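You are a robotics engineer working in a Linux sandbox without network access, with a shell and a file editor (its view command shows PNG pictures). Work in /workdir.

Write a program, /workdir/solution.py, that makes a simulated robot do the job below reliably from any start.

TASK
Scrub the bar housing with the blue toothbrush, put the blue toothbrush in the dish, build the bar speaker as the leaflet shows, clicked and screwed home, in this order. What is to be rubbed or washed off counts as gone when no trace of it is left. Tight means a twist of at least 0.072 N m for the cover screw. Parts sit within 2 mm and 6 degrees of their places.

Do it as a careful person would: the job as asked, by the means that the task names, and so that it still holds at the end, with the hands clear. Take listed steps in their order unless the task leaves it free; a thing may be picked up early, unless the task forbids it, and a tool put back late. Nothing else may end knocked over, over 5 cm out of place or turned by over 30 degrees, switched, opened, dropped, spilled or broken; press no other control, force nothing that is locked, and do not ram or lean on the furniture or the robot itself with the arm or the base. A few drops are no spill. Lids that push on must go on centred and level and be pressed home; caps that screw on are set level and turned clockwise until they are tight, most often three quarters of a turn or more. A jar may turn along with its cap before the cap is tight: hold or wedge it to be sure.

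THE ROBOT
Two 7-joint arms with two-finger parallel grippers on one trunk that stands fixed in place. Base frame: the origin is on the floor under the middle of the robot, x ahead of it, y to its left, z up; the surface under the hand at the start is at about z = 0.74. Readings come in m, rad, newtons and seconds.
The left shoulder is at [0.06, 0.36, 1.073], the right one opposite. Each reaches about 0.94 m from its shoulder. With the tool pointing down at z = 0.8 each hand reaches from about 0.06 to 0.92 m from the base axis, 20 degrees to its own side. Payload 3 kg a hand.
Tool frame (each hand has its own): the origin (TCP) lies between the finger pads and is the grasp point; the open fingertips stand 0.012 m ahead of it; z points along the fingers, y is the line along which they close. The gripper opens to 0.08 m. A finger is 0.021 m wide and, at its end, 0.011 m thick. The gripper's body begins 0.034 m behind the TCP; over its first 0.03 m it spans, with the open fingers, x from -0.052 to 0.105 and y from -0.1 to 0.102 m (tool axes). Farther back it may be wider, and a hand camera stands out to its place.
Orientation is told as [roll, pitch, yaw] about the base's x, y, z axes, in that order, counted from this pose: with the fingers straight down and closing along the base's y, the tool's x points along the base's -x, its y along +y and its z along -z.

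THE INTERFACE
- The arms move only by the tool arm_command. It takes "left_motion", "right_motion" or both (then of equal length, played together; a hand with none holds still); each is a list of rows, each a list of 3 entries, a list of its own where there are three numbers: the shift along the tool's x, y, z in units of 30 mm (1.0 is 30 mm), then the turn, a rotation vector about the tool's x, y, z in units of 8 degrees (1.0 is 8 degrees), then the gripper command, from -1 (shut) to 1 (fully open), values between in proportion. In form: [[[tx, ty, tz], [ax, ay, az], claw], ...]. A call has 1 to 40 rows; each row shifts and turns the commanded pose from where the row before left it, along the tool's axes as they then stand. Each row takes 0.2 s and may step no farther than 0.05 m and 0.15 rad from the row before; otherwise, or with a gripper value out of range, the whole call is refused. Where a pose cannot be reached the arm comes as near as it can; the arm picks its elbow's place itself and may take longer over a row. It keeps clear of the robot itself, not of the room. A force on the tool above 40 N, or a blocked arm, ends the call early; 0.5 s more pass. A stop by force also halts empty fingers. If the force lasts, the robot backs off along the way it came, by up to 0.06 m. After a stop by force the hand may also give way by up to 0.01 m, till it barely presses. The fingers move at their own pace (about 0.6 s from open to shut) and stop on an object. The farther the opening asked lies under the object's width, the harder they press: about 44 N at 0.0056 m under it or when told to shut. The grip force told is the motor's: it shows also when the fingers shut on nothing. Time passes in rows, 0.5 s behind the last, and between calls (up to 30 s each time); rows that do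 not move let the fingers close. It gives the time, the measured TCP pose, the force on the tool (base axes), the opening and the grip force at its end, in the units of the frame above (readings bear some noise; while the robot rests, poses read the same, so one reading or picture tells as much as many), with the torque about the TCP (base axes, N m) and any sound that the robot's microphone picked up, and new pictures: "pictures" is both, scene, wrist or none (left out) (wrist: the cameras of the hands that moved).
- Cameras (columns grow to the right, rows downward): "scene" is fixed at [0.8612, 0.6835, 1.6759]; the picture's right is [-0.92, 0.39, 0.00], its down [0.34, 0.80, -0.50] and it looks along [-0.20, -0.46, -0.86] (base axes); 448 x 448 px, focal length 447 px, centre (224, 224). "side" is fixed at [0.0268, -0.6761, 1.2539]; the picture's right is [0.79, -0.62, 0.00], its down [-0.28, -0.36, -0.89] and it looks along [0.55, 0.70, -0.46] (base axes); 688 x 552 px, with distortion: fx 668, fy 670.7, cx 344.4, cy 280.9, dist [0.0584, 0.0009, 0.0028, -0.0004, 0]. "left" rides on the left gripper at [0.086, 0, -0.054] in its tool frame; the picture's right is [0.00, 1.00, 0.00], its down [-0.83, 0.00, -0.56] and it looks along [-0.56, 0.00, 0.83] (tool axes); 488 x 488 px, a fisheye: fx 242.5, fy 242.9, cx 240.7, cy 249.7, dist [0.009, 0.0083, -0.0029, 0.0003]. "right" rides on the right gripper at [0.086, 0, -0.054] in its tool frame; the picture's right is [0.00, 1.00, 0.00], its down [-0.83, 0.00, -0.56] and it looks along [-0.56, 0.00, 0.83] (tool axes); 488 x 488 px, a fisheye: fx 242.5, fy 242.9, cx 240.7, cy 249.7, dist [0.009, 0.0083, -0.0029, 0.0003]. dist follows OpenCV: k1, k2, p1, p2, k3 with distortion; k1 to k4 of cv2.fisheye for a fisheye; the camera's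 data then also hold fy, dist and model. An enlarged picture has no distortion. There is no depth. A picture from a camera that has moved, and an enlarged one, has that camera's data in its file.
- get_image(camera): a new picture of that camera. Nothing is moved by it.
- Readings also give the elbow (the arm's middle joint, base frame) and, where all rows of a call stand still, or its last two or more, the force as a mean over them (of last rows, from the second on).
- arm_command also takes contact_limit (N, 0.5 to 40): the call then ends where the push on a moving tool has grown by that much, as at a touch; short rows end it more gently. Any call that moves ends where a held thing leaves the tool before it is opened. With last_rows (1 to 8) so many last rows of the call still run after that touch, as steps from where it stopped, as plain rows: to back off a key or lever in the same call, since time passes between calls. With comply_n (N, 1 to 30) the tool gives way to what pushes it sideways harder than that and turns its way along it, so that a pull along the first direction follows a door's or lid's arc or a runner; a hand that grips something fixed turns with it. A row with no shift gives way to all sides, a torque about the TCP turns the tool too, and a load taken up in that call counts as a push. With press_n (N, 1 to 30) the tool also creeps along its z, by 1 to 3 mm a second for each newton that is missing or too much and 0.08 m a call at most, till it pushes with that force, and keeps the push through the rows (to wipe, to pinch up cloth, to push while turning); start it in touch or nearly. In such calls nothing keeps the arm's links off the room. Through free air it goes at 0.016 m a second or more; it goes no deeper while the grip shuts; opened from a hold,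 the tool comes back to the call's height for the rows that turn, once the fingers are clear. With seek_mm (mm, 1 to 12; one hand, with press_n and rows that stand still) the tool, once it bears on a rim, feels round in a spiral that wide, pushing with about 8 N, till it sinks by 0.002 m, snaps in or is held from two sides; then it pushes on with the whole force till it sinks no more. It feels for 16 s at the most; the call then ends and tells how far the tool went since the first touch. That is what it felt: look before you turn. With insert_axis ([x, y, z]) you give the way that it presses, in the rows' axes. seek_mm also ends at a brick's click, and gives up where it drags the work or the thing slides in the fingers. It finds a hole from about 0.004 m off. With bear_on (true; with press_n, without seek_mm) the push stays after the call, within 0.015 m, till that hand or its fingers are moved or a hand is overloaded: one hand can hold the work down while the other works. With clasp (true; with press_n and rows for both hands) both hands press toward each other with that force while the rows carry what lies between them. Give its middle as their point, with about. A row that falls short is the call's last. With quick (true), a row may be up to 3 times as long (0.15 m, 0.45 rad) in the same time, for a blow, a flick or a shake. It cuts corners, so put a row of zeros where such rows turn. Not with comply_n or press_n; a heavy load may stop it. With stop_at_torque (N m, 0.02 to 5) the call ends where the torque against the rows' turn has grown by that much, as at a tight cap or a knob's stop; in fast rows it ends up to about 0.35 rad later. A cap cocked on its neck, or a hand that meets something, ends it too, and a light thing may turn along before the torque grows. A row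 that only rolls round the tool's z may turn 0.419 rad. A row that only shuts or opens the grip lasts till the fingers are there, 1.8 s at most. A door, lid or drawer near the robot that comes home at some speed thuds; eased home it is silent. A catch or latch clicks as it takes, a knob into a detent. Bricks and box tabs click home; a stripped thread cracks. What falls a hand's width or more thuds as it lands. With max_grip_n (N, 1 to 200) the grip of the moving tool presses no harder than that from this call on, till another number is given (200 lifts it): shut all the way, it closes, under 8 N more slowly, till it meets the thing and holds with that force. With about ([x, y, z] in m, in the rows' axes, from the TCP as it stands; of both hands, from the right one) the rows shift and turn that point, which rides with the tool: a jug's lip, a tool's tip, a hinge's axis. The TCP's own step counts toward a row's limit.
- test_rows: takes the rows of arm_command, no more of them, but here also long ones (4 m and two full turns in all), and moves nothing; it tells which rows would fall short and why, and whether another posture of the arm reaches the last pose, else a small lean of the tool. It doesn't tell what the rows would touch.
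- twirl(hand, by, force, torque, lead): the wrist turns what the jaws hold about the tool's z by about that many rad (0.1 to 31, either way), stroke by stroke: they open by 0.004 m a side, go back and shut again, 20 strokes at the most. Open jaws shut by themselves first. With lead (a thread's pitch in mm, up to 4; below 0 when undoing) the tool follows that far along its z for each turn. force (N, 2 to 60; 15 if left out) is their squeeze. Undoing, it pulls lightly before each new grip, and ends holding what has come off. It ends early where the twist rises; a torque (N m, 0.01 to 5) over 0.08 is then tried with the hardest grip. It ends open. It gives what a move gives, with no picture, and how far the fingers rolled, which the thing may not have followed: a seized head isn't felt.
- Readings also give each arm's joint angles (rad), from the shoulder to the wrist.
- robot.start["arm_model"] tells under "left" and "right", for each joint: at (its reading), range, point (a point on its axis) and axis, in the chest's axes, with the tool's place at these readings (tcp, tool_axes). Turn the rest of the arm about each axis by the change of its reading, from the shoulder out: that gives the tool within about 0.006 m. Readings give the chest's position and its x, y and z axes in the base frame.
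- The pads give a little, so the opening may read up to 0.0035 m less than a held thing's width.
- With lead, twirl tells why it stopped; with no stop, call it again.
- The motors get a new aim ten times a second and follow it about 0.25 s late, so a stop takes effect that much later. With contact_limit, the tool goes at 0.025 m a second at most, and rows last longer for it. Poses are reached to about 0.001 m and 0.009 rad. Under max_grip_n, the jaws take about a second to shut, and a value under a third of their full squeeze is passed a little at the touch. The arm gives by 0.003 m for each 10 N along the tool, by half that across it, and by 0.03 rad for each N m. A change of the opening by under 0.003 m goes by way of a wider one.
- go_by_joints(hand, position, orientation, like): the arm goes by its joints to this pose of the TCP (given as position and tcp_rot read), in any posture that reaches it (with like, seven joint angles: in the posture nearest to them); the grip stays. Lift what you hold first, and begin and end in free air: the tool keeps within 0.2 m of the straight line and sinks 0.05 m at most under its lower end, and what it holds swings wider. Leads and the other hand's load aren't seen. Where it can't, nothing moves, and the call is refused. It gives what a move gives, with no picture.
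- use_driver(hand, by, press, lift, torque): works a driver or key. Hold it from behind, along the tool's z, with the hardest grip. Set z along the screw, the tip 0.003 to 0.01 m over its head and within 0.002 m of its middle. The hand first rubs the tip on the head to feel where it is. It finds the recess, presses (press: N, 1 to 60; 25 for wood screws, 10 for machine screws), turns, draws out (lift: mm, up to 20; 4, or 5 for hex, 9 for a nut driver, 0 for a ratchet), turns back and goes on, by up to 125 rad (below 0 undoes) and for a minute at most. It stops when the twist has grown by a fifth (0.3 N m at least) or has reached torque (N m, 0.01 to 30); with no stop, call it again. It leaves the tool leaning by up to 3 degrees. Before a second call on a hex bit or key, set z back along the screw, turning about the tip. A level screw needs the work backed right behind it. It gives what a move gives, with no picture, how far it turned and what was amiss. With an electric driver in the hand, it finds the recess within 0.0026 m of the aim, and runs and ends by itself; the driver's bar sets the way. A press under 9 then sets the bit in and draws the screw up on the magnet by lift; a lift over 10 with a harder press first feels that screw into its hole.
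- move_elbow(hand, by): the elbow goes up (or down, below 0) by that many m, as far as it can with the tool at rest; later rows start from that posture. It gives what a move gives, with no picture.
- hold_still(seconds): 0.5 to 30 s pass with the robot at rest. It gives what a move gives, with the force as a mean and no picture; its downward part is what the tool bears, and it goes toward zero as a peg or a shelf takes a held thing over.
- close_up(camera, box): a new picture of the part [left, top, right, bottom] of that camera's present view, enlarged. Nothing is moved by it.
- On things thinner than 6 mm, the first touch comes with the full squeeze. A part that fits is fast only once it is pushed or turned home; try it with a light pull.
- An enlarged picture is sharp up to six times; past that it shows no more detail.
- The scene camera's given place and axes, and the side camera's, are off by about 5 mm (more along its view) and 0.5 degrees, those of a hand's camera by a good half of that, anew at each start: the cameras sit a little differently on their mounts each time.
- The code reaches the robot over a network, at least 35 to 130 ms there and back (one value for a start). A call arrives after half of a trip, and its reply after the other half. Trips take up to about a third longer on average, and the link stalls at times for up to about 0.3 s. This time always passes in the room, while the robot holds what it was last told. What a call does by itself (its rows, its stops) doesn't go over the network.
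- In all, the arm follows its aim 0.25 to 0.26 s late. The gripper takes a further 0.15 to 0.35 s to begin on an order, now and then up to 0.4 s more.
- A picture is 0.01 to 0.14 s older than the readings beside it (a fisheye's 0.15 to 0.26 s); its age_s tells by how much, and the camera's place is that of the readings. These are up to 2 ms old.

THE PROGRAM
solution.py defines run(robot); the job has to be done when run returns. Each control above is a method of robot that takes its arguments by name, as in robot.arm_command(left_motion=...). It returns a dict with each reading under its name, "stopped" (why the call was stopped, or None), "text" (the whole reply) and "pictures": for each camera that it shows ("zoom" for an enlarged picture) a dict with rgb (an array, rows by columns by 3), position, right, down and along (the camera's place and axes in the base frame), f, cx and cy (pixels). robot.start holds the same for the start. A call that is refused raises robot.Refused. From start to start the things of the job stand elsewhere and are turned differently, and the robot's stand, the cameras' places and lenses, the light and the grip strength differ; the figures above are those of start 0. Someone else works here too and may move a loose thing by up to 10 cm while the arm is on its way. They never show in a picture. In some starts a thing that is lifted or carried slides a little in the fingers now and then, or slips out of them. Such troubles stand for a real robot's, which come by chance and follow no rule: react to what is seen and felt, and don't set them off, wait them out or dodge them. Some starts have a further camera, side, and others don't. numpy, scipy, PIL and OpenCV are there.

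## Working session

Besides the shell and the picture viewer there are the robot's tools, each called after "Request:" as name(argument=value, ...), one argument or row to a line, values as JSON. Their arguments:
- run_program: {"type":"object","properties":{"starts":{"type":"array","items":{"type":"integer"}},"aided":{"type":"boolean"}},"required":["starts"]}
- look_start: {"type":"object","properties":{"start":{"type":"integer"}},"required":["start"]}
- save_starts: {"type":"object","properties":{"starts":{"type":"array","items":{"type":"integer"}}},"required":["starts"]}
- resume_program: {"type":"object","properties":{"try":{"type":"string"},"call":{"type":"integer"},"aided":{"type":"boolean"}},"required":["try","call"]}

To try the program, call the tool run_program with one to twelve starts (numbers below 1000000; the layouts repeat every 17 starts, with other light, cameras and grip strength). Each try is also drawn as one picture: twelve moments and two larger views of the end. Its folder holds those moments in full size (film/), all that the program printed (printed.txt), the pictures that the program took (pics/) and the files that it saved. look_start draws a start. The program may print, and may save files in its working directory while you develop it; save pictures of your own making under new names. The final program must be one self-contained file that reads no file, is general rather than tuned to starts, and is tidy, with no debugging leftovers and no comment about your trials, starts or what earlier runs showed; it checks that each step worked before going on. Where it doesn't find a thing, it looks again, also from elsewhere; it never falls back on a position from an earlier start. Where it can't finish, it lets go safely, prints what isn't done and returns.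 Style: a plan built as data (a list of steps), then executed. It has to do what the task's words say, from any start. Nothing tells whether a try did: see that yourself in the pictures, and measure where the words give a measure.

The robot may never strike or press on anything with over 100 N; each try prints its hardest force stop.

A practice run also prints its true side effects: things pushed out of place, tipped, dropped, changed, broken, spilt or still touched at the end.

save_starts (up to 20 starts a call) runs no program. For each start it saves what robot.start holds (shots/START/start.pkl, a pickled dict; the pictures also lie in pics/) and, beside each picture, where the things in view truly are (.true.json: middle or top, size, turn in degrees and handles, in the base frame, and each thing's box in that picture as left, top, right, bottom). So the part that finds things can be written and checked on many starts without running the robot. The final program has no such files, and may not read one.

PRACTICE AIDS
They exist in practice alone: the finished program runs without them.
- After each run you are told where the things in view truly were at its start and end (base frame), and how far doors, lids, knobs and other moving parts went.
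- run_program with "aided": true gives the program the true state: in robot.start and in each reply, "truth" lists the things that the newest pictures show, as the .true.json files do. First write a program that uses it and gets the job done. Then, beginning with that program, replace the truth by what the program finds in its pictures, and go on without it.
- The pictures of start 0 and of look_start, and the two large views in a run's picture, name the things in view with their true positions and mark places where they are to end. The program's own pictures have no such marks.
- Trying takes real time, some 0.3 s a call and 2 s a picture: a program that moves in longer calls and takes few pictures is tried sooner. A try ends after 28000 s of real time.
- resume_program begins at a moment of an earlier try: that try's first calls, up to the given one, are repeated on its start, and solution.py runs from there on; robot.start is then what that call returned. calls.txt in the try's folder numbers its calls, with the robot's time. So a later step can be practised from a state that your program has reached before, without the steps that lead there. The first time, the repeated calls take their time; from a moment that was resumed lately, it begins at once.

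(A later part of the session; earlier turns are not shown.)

View /tmp/a.png

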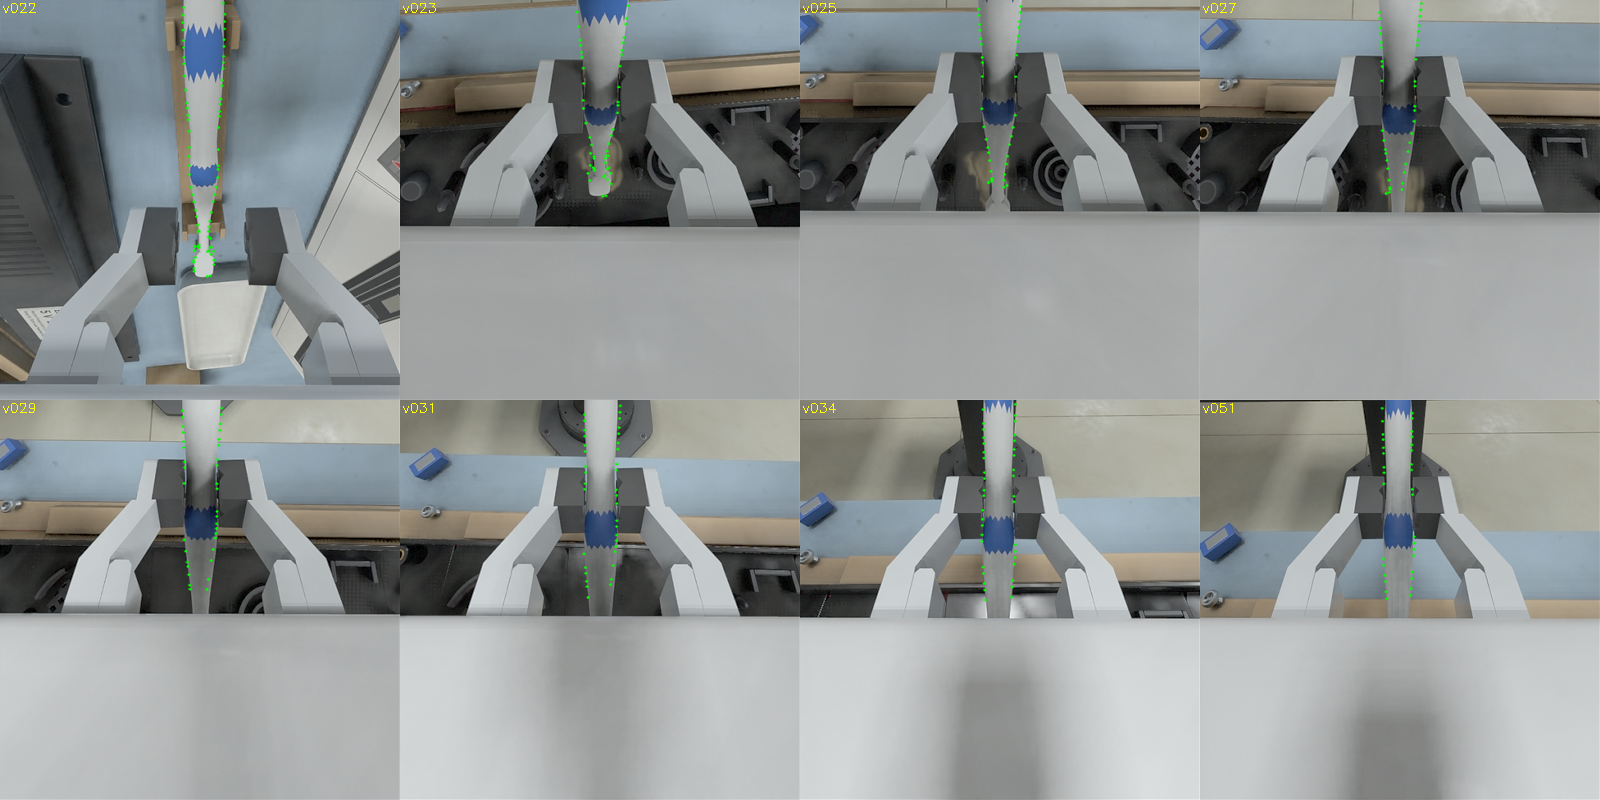

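```bash
cd /workdir; W=215 dev/lgm 050_start27 22 25 | grep -v "pic \|fit cover" | awk '$1<=858 || $1>=866 && $1<=873 || $1>=886 && $1<=892 || $1>=906 && $1<=912 || $1>=920 && $1<=926 || $1>=940 && $1<=946 || $1>=960 && $1<=966' | cut -d' ' -f2,5-
```

```text
835 STEP 22 tighten a cover screw
836 . arm r 31 [ 612.5 -211.3 288.8] [ 0. -6. -60.2] F [-0.3 -0.6 -0.3] o11.4 q70,10,-55 
837 . go_ r 0 [ 612.3 -211.5 288.7] [ -0.4 -5.9 -60.1] F [-0.7 -0.7 0. ] o11.4 q26,6,-9 
840 . arm r 13 [ 605.8 -229.3 290.5] [ 0. -6.5 29.9] F [-0.1 0.5 -0.1] o11.4 q20,2,-7 
842 fit tool block [ 619.6 -265.2 0. 0. 0.1 -0.1] d [ 0.1 -0.1 0. -0. 0. -0. ] e0.53 c0.98 o1.00 n1675 v143 v144
842 fit electric driver [ 619.8 -222.6 6. -1. -0.1 -165.7] d [ 0.1 0.6 -0. -0.4 1.5 -165.6] e0.80 c0.81 o1.00 n1425 v143 v144
842 grasp electric driver right [ -0. -0. 191. 0. -0. -90.] open 51 cost 2.7
843 . arm r 1 [ 605.8 -229.2 290.4] [ 0. -6.5 29.9] F [-0.9 -0.1 -0.3] o51.3 q20,2,-7 
844 . arm r 11 [ 621.4 -225.3 254.3] [ -0.3 -1.1 104.2] F [ 0.3 -0.9 0. ] o51.3 q16,10,-3 
845 . arm r 4 conta=6 [ 621.6 -225.3 237.5] [ -0.3 -1.1 104.1] F [ 0.3 -0.6 0.1] o51.3 q16,11,-2 
847 fit electric driver [ 620.1 -221.6 6.5 -1.2 0.2 -165.7] d [ 0.3 1.1 0.5 0.3 -0.2 0.1] e0.77 c0.73 o0.88 n2588 v143 v144 v145
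848 . arm r 1 [ 620.2 -224.5 227.3] [ -0.3 -1.1 104.1] F [0.7 0.7 0.3] o51.3 q16,12,-2 
849 . arm r 6 conta=4 [ 621.1 -226. 196.9] [ -0.6 -1.5 104.1] F [-0.1 -0.7 -0.3] o51.3 q15,14,-2 
850 . arm r 1 [ 621.2 -226. 197. ] [ -0.6 -1.5 104.1] F [-0.4 -1.4 0.2] o42.3 q15,14,-2 
852 . arm r 13 [ 373.1 -110.7 264.2] [ -0.3 -0.3 134.5] F [ 0. -0.2 -3.5] o42.0 q28,-21,10 
853 . arm r 4 conta=6 [ 376.4 -112.1 244.4] [ -0.3 -0.3 134.5] F [ 0.6 0. -4.1] o42.0 q28,-18,10 
855 fit electric driver [ 375. -110.6 54.2 -0.6 0. -135.1] d [-1.9 -0. -0. 0.1 0.6 0.3] e0.73 c0.83 o1.00 n1071 v146
855 fit screw [ 376. -111.4 33.4 0.1 0.6 -45.2] d [ 0.9 -0.6 -0. 0.4 0.4 -0. ] e0.66 c0.84 o1.00 n334 v146
856 . arm r 2 [ 377.3 -112.4 244.4] [ -0.7 0.5 134.5] F [-0.6 0.3 -3. ] o42.0 q28,-19,10 
857 . arm r 2 [ 375.7 -111.4 243. ] [ -0.7 0.4 134.5] F [ 0.4 0.6 -3.6] o42.0 q28,-19,10 
858 . use r 0 [ 371.5 -113.2 226.6] [ -1.1 0.5 134.9] F [ 0. 0.1 -4. ] o41.8 q29,-18,10 stopped: the force on the tool passed its limit at 40 N (the readings are from after the stop); the commanded pose i
866 . arm r 11 [377.9 254.4 266.7] [ -0.7 0.3 119.5] F [ 0. 0.5 -3.3] o41.8 q42,30,25 
867 . arm r 5 conta=6 [375.4 250.9 245.4] [ -0.6 0.2 119.5] F [ 0. -0.6 -3.6] o41.8 q42,31,25 
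869 fit electric driver [ 374.1 258.1 55.6 -2. 0.6 -150.4] d [-2.5 6.3 0.2 1.8 0.7 -0.2] e0.73 c0.80 o1.00 n938 v149
869 fit screw [376.4 250.6 33.4 -0.4 -0.4 119.8] d [ 0.3 -0.9 -0. 0.5 -0. -0. ] e0.73 c0.71 o1.00 n348 v149
870 . arm r 2 [376.8 249.6 246.2] [ -0.4 2.2 120. ] F [-0.2 0.3 -2.7] o41.8 q43,32,25 
871 . arm r 2 [376.5 249. 242.3] [ -0.4 2.1 119.9] F [ 0.5 -0.3 -2.8] o41.8 q43,32,25 
872 . use r 0 [377. 250.8 227. ] [ -0.7 2.5 119.9] F [-0.3 -0.4 -2.7] o41.8 q43,33,24 turned: 0.0 stopped: the bit has found no recess
873 . arm r 1 [375.6 250.9 242.3] [ -0.7 2.5 119.9] F [-1. -0.1 -3.8] o41.8 q43,32,25 
886 . arm r 3 [377.6 244.5 263.4] [ -0.9 2.8 -135.7] F [-0.8 0.2 -4. ] o41.8 q25,33,45 
887 . arm r 4 conta=6 [377. 251. 245.5] [ -1. 2.8 -135.7] F [ 0. 0. -3.3] o41.8 q27,35,44 
889 fit electric driver [376.3 254.5 55.3 0.7 1. -45.7] d [ 0.2 0.1 0. 0.1 -0.1 -0.2] e0.64 c0.71 o1.00 n1126 v154
889 fit screw [376.1 250.7 32.3 0.9 0. -0.3] d [-0.2 -0.4 0. 0.1 -0.1 0. ] e0.50 c0.43 o1.00 n252 v154
890 . arm r 2 [375. 248.9 246.4] [ -0.5 3. -135.2] F [ 0.1 -0.5 -3.4] o41.8 q27,35,44 
891 . arm r 2 [374.1 247.6 242. ] [ -0.5 3. -135.2] F [ 0.3 0.7 -3.5] o41.8 q26,35,44 
892 . use r 0 [378.7 250.9 227.2] [ -0.9 2.6 -135.2] F [-0.4 0.3 -4. ] o41.8 q27,37,44 turned: 0.0 stopped: the bit has found no recess
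906 . arm r 4 [375. 252.2 265.7] [-0.3 2.6 0.4] F [ 0.9 0.2 -3.5] o41.8 q50,30,15 
907 . arm r 5 conta=6 [375.3 248.8 245.6] [-0.3 2.6 0.4] F [ 0.8 0.9 -3.1] o41.8 q50,30,15 
909 fit electric driver [361.2 248.1 55.8 4.1 0.2 90.4] d [-12.9 -0.4 0.4 -0.1 3.6 -0. ] e0.70 c0.70 o1.00 n1363 v159
909 fit screw [374.9 250.3 33. -0.2 0.4 0.1] d [ 0.1 0.2 0. -0.1 -0.1 -0. ] e0.58 c0.82 o1.00 n140 v159
910 . arm r 2 [376.7 248.4 246.1] [-0.1 -0.8 0.3] F [ 0.5 -0.5 -3.6] o41.8 q51,29,14 
911 . arm r 2 [377.4 250. 242.3] [-0.1 -0.8 0.3] F [-0.6 0. -3.4] o41.8 q51,30,14 
912 . use r 0 [372.2 249.9 227.4] [ 0. -2.6 0.7] F [-0.9 1.1 -3.4] o41.7 q52,30,14 stopped: the force on the tool passed its limit at 40 N (the readings are from after the stop); the commanded pose is now
920 . arm r 11 [ 452.4 -109.8 264.6] [ -0.2 -1.2 165.5] F [ 0.3 0.2 -2.4] o41.7 q-7,-11,39 
921 . arm r 4 conta=6 [ 453.7 -111.3 246.3] [ -0.2 -1.2 165.5] F [ 0. 0.1 -3.2] o41.7 q-7,-9,39 
923 fit electric driver [ 450.6 -108.9 56. -1.2 0.5 -104.1] d [-4.5 1.7 0.1 0.5 1.3 0.5] e0.71 c0.80 o1.00 n962 v162
923 fit screw [ 452.2 -111.7 33.3 0.8 -0.7 -14.6] d [-2. -1.3 0. 0.6 -0.8 -0. ] e0.62 c0.92 o1.00 n362 v162
924 . arm r 2 [ 453.8 -112.1 246.7] [ -0.1 -0.3 165. ] F [-0.2 -0.7 -3.6] o41.7 q-7,-9,39 
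925 . arm r 2 [ 453.4 -112.8 242.7] [ -0.1 -0.3 165. ] F [ 0.2 0.4 -2.5] o41.7 q-7,-9,39 
926 . use r 0 [ 458.8 -111.8 227.5] [ 0.2 -1.2 165. ] F [ 0.6 0.5 -3.5] o42.0 q-6,-5,38 turned: 0.0 stopped: the bit has found no recess
940 . arm r 15 [452.1 246.2 262.8] [ 0.5 -0.4 14.5] F [ 0.3 0.2 -3.8] o42.0 q-83,-52,118 
941 . arm r 4 conta=6 [449.7 249.8 247.4] [ 0.4 -0.4 14.5] F [ 0.4 0.8 -3.2] o42.0 q-83,-54,118 
943 fit electric driver [449.6 251.1 57.2 -0.1 -0.4 104.6] d [-0.7 0.1 0. 0.1 0.2 -0.3] e0.69 c0.83 o1.00 n1088 v167
943 fit screw [452.1 249.9 33.2 -0.4 -0.1 104.9] d [ 0.2 -0.2 0. 0. -0. -0. ] e0.63 c0.52 o1.00 n271 v167
944 . arm r 2 [449.9 249.7 247.7] [ 0.1 -0.9 15. ] F [ 0.2 0.4 -3.5] o42.0 q-82,-54,118 
945 . arm r 2 [449.2 249. 244.6] [ 0.1 -0.8 15. ] F [ 0.8 0.1 -3.5] o42.0 q-82,-54,118 
946 . use r 0 [444.1 248.9 227.9] [ 0.2 -2.2 15.1] F [-0.3 0. -2.5] o42.0 q-80,-55,117 turned: 0.0 stopped: the bit has found no recess
960 . arm r 4 [452.8 252.2 266.4] [-0.7 -0.3 -0.2] F [-0.4 0.7 -2.2] o42.0 q-87,-50,125 
961 . arm r 5 conta=6 [451.5 254. 246.4] [-0.7 -0.3 -0.2] F [ 0.3 0.3 -3.2] o42.0 q-87,-51,125 
963 fit electric driver [450.6 252. 56.2 0.4 0.7 89.7] d [-0.8 0.1 0. 0. 0.4 -0.1] e0.73 c0.80 o1.00 n1064 v172
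963 fit screw [452.3 250.1 32.9 -0.7 -0.1 -0. ] d [ 0.1 -0.2 0. 0.1 0. -0. ] e0.66 c0.49 o1.00 n252 v172
964 . arm r 2 [451.6 254. 245.4] [-0.9 -0.8 -0.2] F [ 0.3 -0.6 -3.2] o42.0 q-87,-51,125 
965 . arm r 2 [451.7 254.2 241.9] [-0.9 -0.8 -0.2] F [-1. -0.2 -2.9] o42.0 q-87,-51,125 
966 . use r 0 [447.9 253.4 227.2] [-1.2 -3.1 0.3] F [ 0.5 0.9 -3.3] o42.0 q-84,-52,123 stopped: the force on the tool passed its limit at 40 N (the readings are from after the stop); the commanded pose is
```

```bash
cd /workdir; W=215 dev/lgm 050_start17 22 25 | grep -v "pic \|fit cover" | grep -B6 "use r" | cut -d' ' -f2,5-
```

```text
824 . arm r 13 [ 478. -111. 266.2] [ 0. -0.3 104.7] F [ 0.8 -0.2 -3.3] o41.9 q3,-6,27 
825 . arm r 5 conta=6 [ 475.9 -109.7 245.4] [ 0. -0.3 104.7] F [-0.1 0.3 -3.2] o41.9 q3,-5,28 
827 fit electric driver [ 475.3 -108.4 54.8 -0.6 -0.1 -165.3] d [-1. 2.2 0. 0.6 0.3 -0. ] e0.72 c0.80 o1.00 n959 v147
827 fit screw [ 476. -111.8 33.5 0. -0.3 -30.2] d [-0.8 -0.3 -0. -0.2 -0.4 -0. ] e0.69 c0.72 o1.00 n369 v147
828 . arm r 2 [ 476.3 -111. 245.2] [ 0. 0.2 104.7] F [ 0.2 -0.7 -2.6] o41.9 q3,-5,28 
829 . arm r 2 [ 476.3 -111. 243. ] [ 0. 0.2 104.8] F [ 1.1 -0.4 -2.7] o41.9 q3,-4,28 
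830 . use r 0 [ 473.2 -110.9 229.9] [ -0.7 0.1 104.9] F [ 0.2 -0.1 -4.8] o42.1 q4,-4,28 turned: 0.0 stopped: the bit climbs out: the screw is home, or wants a harder push
--
838 . arm r 11 [478.7 248.4 265.4] [ -0.4 0.5 164.3] F [ 0.6 0.1 -2.9] o41.6 q32,43,36 
839 . arm r 4 conta=6 [478.5 251.1 245.4] [ -0.4 0.5 164.3] F [-0.4 -0.2 -2.8] o41.6 q32,45,35 
841 fit electric driver [ 479.3 251.4 54.9 0.1 0.2 -105.7] d [-0.4 -0.1 -0. -0. 0.1 -0. ] e0.72 c0.80 o1.00 n1029 v150
841 fit screw [479. 251. 33.6 -0.3 0.1 119.4] d [-0.4 0.8 0. -0.1 -0.2 0. ] e0.69 c0.67 o1.00 n292 v150
842 . arm r 2 [478.3 251.1 245.5] [ -0.4 0.5 164.3] F [-0.4 0. -3.1] o41.6 q32,45,35 
843 . arm r 2 [477.7 249.8 242.7] [ -0.4 0.5 164.3] F [-0.1 0.1 -3.1] o41.6 q32,45,35 
844 . use r 0 [475.2 249.3 231. ] [ -0.8 0.7 164.9] F [-0.9 0.1 -2.8] o41.7 q32,44,35 stopped: the force on the tool passed its limit at 40 N (the readings are from after the stop); the commanded pose is 
--
852 . arm r 13 [ 550.8 -114.1 268. ] [ -0.2 0.5 119.3] F [ 0.9 0.5 -2.7] o41.7 q3,5,24 
853 . arm r 5 conta=6 [ 551.8 -112. 245.1] [ -0.2 0.5 119.3] F [-0.1 -0.1 -3.7] o41.7 q3,7,24 
855 fit electric driver [ 552.5 -112.2 54.6 0.1 0.2 -150.2] d [ 0.2 0.4 0. -0. -0.1 0.4] e0.65 c0.80 o1.00 n1042 v153
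855 fit screw [ 552.4 -112.3 33.8 -0.1 0.6 -60.6] d [ 0.4 0. -0. 0.4 0.3 -0. ] e0.74 c0.86 o1.00 n288 v153
856 . arm r 2 [ 551.8 -112.4 245. ] [ -0.2 0.5 118.8] F [ 0.1 0.4 -2.9] o41.7 q3,7,24 
857 . arm r 2 [ 551.9 -112.6 243. ] [ -0.2 0.5 118.8] F [-0.1 -0.8 -2.6] o41.7 q3,7,24 
858 . use r 0 [ 548.6 -112. 230.8] [ -1. 0.6 119.4] F [-0.1 -0.1 -3.5] o41.7 q3,7,24 turned: 0.0 stopped: the bit climbs out: the screw is home, or wants a harder push
--
866 . arm r 10 [556.4 248.1 265.5] [ -0.3 0.7 163.9] F [ 0.3 -0.1 -3.4] o41.8 q37,56,31 
867 . arm r 4 conta=6 [556.2 248.7 246. ] [ -0.3 0.6 163.8] F [-0.5 0.1 -2.7] o41.8 q36,57,31 
869 fit electric driver [ 557.4 249.2 55.6 0.4 0.3 -105.8] d [-0. -0. 0. 0. -0.1 -0.1] e0.74 c0.80 o1.00 n1036 v156
869 fit screw [555.4 250.1 33.7 -0.3 -0.4 29.4] d [-1.1 0.8 0. -0.2 -0.4 0. ] e0.62 c0.87 o1.00 n257 v156
870 . arm r 2 [554.2 249.4 246. ] [ -0.4 0.7 163.9] F [ 0.2 0.5 -2.4] o41.8 q36,56,31 
871 . arm r 2 [554.5 248.5 242.8] [ -0.3 0.7 163.8] F [ 0.9 0.3 -2.8] o41.8 q36,56,31 
872 . use r 0 [552.8 248.5 231.1] [ -0.6 0.7 164.3] F [ 0.5 -0.1 -2.3] o41.8 q35,56,31 stopped: the force on the tool passed its limit at 40 N (the readings are from after the stop); the commanded pose is
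```

```bash
cd /workdir; wc -l src/*.py; cat dev/build.sh; cat dev/go; cat dev/wrap.py; ls runs | tail -5
```

```text
  181 src/1_geometry.py
  202 src/2_things.py
   53 src/3_relief.py
  428 src/4_vision.py
  208 src/5_arms.py
  143 src/6_plans.py
  348 src/7_bench.py
  277 src/8_job.py
 1840 total
#!/bin/bash
# joins the source parts into dev/main.py
cd /workdir/src; python3 - <<'P'
import glob
open('/workdir/dev/main.py','w').write('\n\n'.join(open(f).read() for f in sorted(glob.glob('[0-9]_*.py'))))
P
#!/bin/bash
# go "wrap.run arguments": writes the dev stub ; go RUN STEP "more args": resume stub, prints try and call
bash /workdir/dev/build.sh
if [ $# -ge 2 ]; then d=$(ls -d /workdir/runs/$1*); f=$d/s$(printf %02d $2).pkl; a="state='$f',$3"
python3 -c "
import sys; sys.path.insert(0,'/workdir/dev'); import wrap,pickle; print('$(basename $d)','call',pickle.load(open('$f','rb'))[2])"
else a="$1"; python3 -c "import sys; sys.path.insert(0,'/workdir/dev'); import wrap"; fi
printf "import sys; sys.path.insert(0,'/workdir/dev')\nimport wrap\ndef run(robot): wrap.run(robot,$a)\n" > /workdir/solution.py
"""development wrapper: logs, saves views and fits, pickles the state at each step for resuming"""
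import sys,os,time,pickle,glob,traceback
os.environ['OMP_NUM_THREADS']='1'; os.environ['OPENBLAS_NUM_THREADS']='1'
sys.path.insert(0,'/workdir/dev')
import main
from main import *
cv2.setNumThreads(1)
np.set_printoptions(precision=1,suppress=True,linewidth=200)
KINDS={k.name:k for k in vars(main).values() if isinstance(k,Kind)}
def kind_named(n): return KINDS[n]
Kind.__reduce__=lambda k:(kind_named,(k.name,))
def _vs(v):
    d={k:x for k,x in v.__dict__.items() if k not in('tint','slopes','maps','rgb')}; d['rgb']=v.rgb.astype(np.uint8); return d
def _vset(v,d): v.__dict__.update(d); v.rgb=v.rgb.astype(np.float32); v.maps={}
View.__getstate__=_vs; View.__setstate__=_vset
Arm.__getstate__=lambda a:{k:x for k,x in a.__dict__.items() if k not in('robot','reading')}
def xyz(T): return np.r_[T[:3,3]-[0,0,TABLE],Rotation.from_matrix(T[:3,:3]).as_euler('xyz',degrees=True)]
class S: cap=3400; calls=0; t0=time.time(); sim=0; n=0; truth=None; f=None; depth=0; job=None
def log(*a):
    print('%4d %4.0f %4.0f'%(S.calls,S.sim,time.time()-S.t0),*a,file=S.f,flush=True)
class Spy:
    def __init__(s,r): s.r=r; s.start=r.start; s.Refused=r.Refused
    def __getattr__(s,n):
        def f(**k):
            if time.time()-S.t0>S.cap: raise TimeoutError('cap')
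            S.calls+=1; x=getattr(s.r,n)(**k); S.sim=x.get('time_s',S.sim)
            if x.get('truth'): S.truth=x['truth']
            h=k.get('hand') or ('left' if 'left_motion' in k else 'right' if 'right_motion' in k else None)
            extra=[l[:150] for l in x['text'].split('\n') if not l.startswith(('left_','right_','chest','time_s','stops so far')) and 'joints allow' not in l and 'changed by as much' not in l] if n!='close_up' else []
            if h: log('   .',n[:3],h[0],len(k.get(h+'_motion',[])),*['%s=%s'%(a[:5],b) for a,b in k.items() if a in('contact_limit','press_n','seek_mm')],np.array(x[h+'_position'])*1000-[0,0,740],np.degrees(x[h+'_tcp_rot']),'F',np.array(x[h+'_force']),'o%.1f'%(x[h+'_opening']*1000),'q%.0f,%.0f,%.0f'%tuple(np.degrees(x[h+'_joint angles'][:3])),'TOUCH' if 'as much' in (x['stopped'] or '') else '',*extra)
            elif extra: log('   .',n,*extra)
            return x
        return f
def patch(owner,name,after=None,before=None):
    old=getattr(owner,name)
    def new(*a,**k):
        if before: before(*a,**k)
        r=old(*a,**k)
        if after: after(r,*a,**k)
        return r
    setattr(owner,name,new)
def saved(v,arm,*a,**k):
    S.n+=1; v.name='v%03d'%S.n; v.truth=S.truth; pickle.dump(v,open('v/%s.pkl'%v.name,'wb')); log('  pic',v.name,arm.name)
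def fitted(f,guesses,views,others,*a,**k):
    if S.depth: return
    names=[v.name for v in views]
    log('  fit',f.body.kind.name,xyz(f.body.pose),'d',change_between(guesses[0].body.pose,f.body.pose),'e%.2f c%.2f o%.2f n%d'%(f.edges,f.colour,f.odds,f.seen),'' if f.good else 'BAD',*names[-3:])
    pickle.dump(([replace(g,body=replace(g.body,views=())) for g in guesses],names,[replace(b,views=()) for b in others],replace(f,body=replace(f.body,views=()))),open('v/f%04d_%s_%s.pkl'%(S.calls,names[-1] if names else '',f.body.kind.name.replace(' ','_')),'wb'))
def searching(*a,**k): S.depth+=1
def searched(fs,kind,views,area,others,*a,**k):
    S.depth-=1; log('  search',kind.name,*['| %s e%.2f c%.2f q%.2f'%(xyz(f.body.pose),f.edges,f.colour,f.quality) for f in fs[:6]],views[-1].name)
    if fs and len(views)==1: pickle.dump(([],[views[0].name],[replace(b,views=()) for b in others],replace(fs[0],body=replace(fs[0].body,views=()))),open('v/f%04d_%s_%s.pkl'%(S.calls,views[0].name,kind.name.replace(' ','_')),'wb'))
def grasped(g,arm,body,*a,**k):
    log('  grasp',body.kind.name,arm.name,*(['none'] if g is None else [xyz(raised(g.before@DOWN,TABLE)),'open %.0f cost %.1f'%(g.opening,g.cost)]))
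def truth_line(job):
    T={}
    for t in S.truth or []: T.setdefault(t['name'],[]).append(t)
    if 'bar housing' not in T: return
    h=T['bar housing'][0]; H=pose(h['centre'][0]*1000,h['centre'][1]*1000,TABLE,yaw=h['yaw']+90); out=[]
    for n,ts in T.items():
        for t in ts:
            if 'centre' in t and n!='bar housing':
                p=carried(inv(H),np.array(t['centre'])*1000)
                if abs(p[0])<48 and abs(p[1])<200 and n.split()[-1][:4] in job_name(): out.append('%s %s yaw %.0f tilt %s'%(n,p.round(0),t['yaw']+90,t['tilt']))
    if out: log('  truth',*out)
def job_name(): return S.step
def install():
    os.makedirs('v',exist_ok=True); S.f=open('log.txt','w')
    patch(Arm,'picture',saved); patch(main,'measure',fitted); patch(main,'search',searched,searching); patch(main,'best_grasp',grasped)
    patch(Bench,'calibrate',lambda r,b,arm:log('  calib',arm.name,np.round(change_between(np.eye(4),inv(MOUNT)@arm.eye.mount),2).tolist(),xyz(b.mounted[0].pose)))
    patch(Job,'dirt',lambda r,*a:log('  dirt',len(r),*([r.min(0),r.max(0)] if len(r) else [])))
    patch(Job,'sits',lambda r,j,arm,part,base,place,play:log('  sits',r,change_between(base.pose@place,part.pose),'clicked',arm.clicked))
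    patch(Setback,'__init__',lambda r,e,*a:log('SETBACK',*a))
def run(robot,state=None,first=0,last=999,steps=None,go_on=False,cap=3400):
    S.cap=cap
    install(); spy=Spy(robot); main.print=lambda *a:None
    if state:
        job,first,S.calls,S.n=pickle.load(open(state,'rb')); r=spy.hold_still(seconds=.5)
        for a in (job.left,job.right): a.robot,a.reading=spy,r; a.aim=a.tool
        for f in glob.glob(os.path.dirname(state)+'/v/v*.pkl'):
            if int(f[-7:-4])<=S.n: os.symlink(os.path.realpath(f),'v/'+os.path.basename(f))
    else: job=Job(spy)
    S.job=job; fails=0
    for number,step in enumerate(PLAN):
        if number<first or number>last or (steps and number not in steps): continue
        pickle.dump((job,number,S.calls,S.n),open('s%02d.pkl'%number,'wb')); log('STEP',number,step[0])
        S.step=step[0]
        try: ok=carry_out(job,*step); truth_line(job)
        except TimeoutError: print('time cap at',number); break
        except Exception: log(traceback.format_exc()); print(traceback.format_exc()[-600:]); ok=False
        if not ok:
            print('FAILED at',number,step[0])
            if number==0 or not go_on or (number>=22 and number<26 and fails): break
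            fails+=number>=22
            if number<22 and (job.left.load or job.right.load) and not carry_out(job,*PLAN[-1]): break
    else: pickle.dump((job,min(last+1,number+1),S.calls,S.n),open('s%02d.pkl'%min(last+1,number+1),'wb'))
    print('calls',S.calls,'sim',S.sim,'real %.0f'%(time.time()-S.t0))
048_start18
049_start18
050_start17
050_start24
050_start27
```

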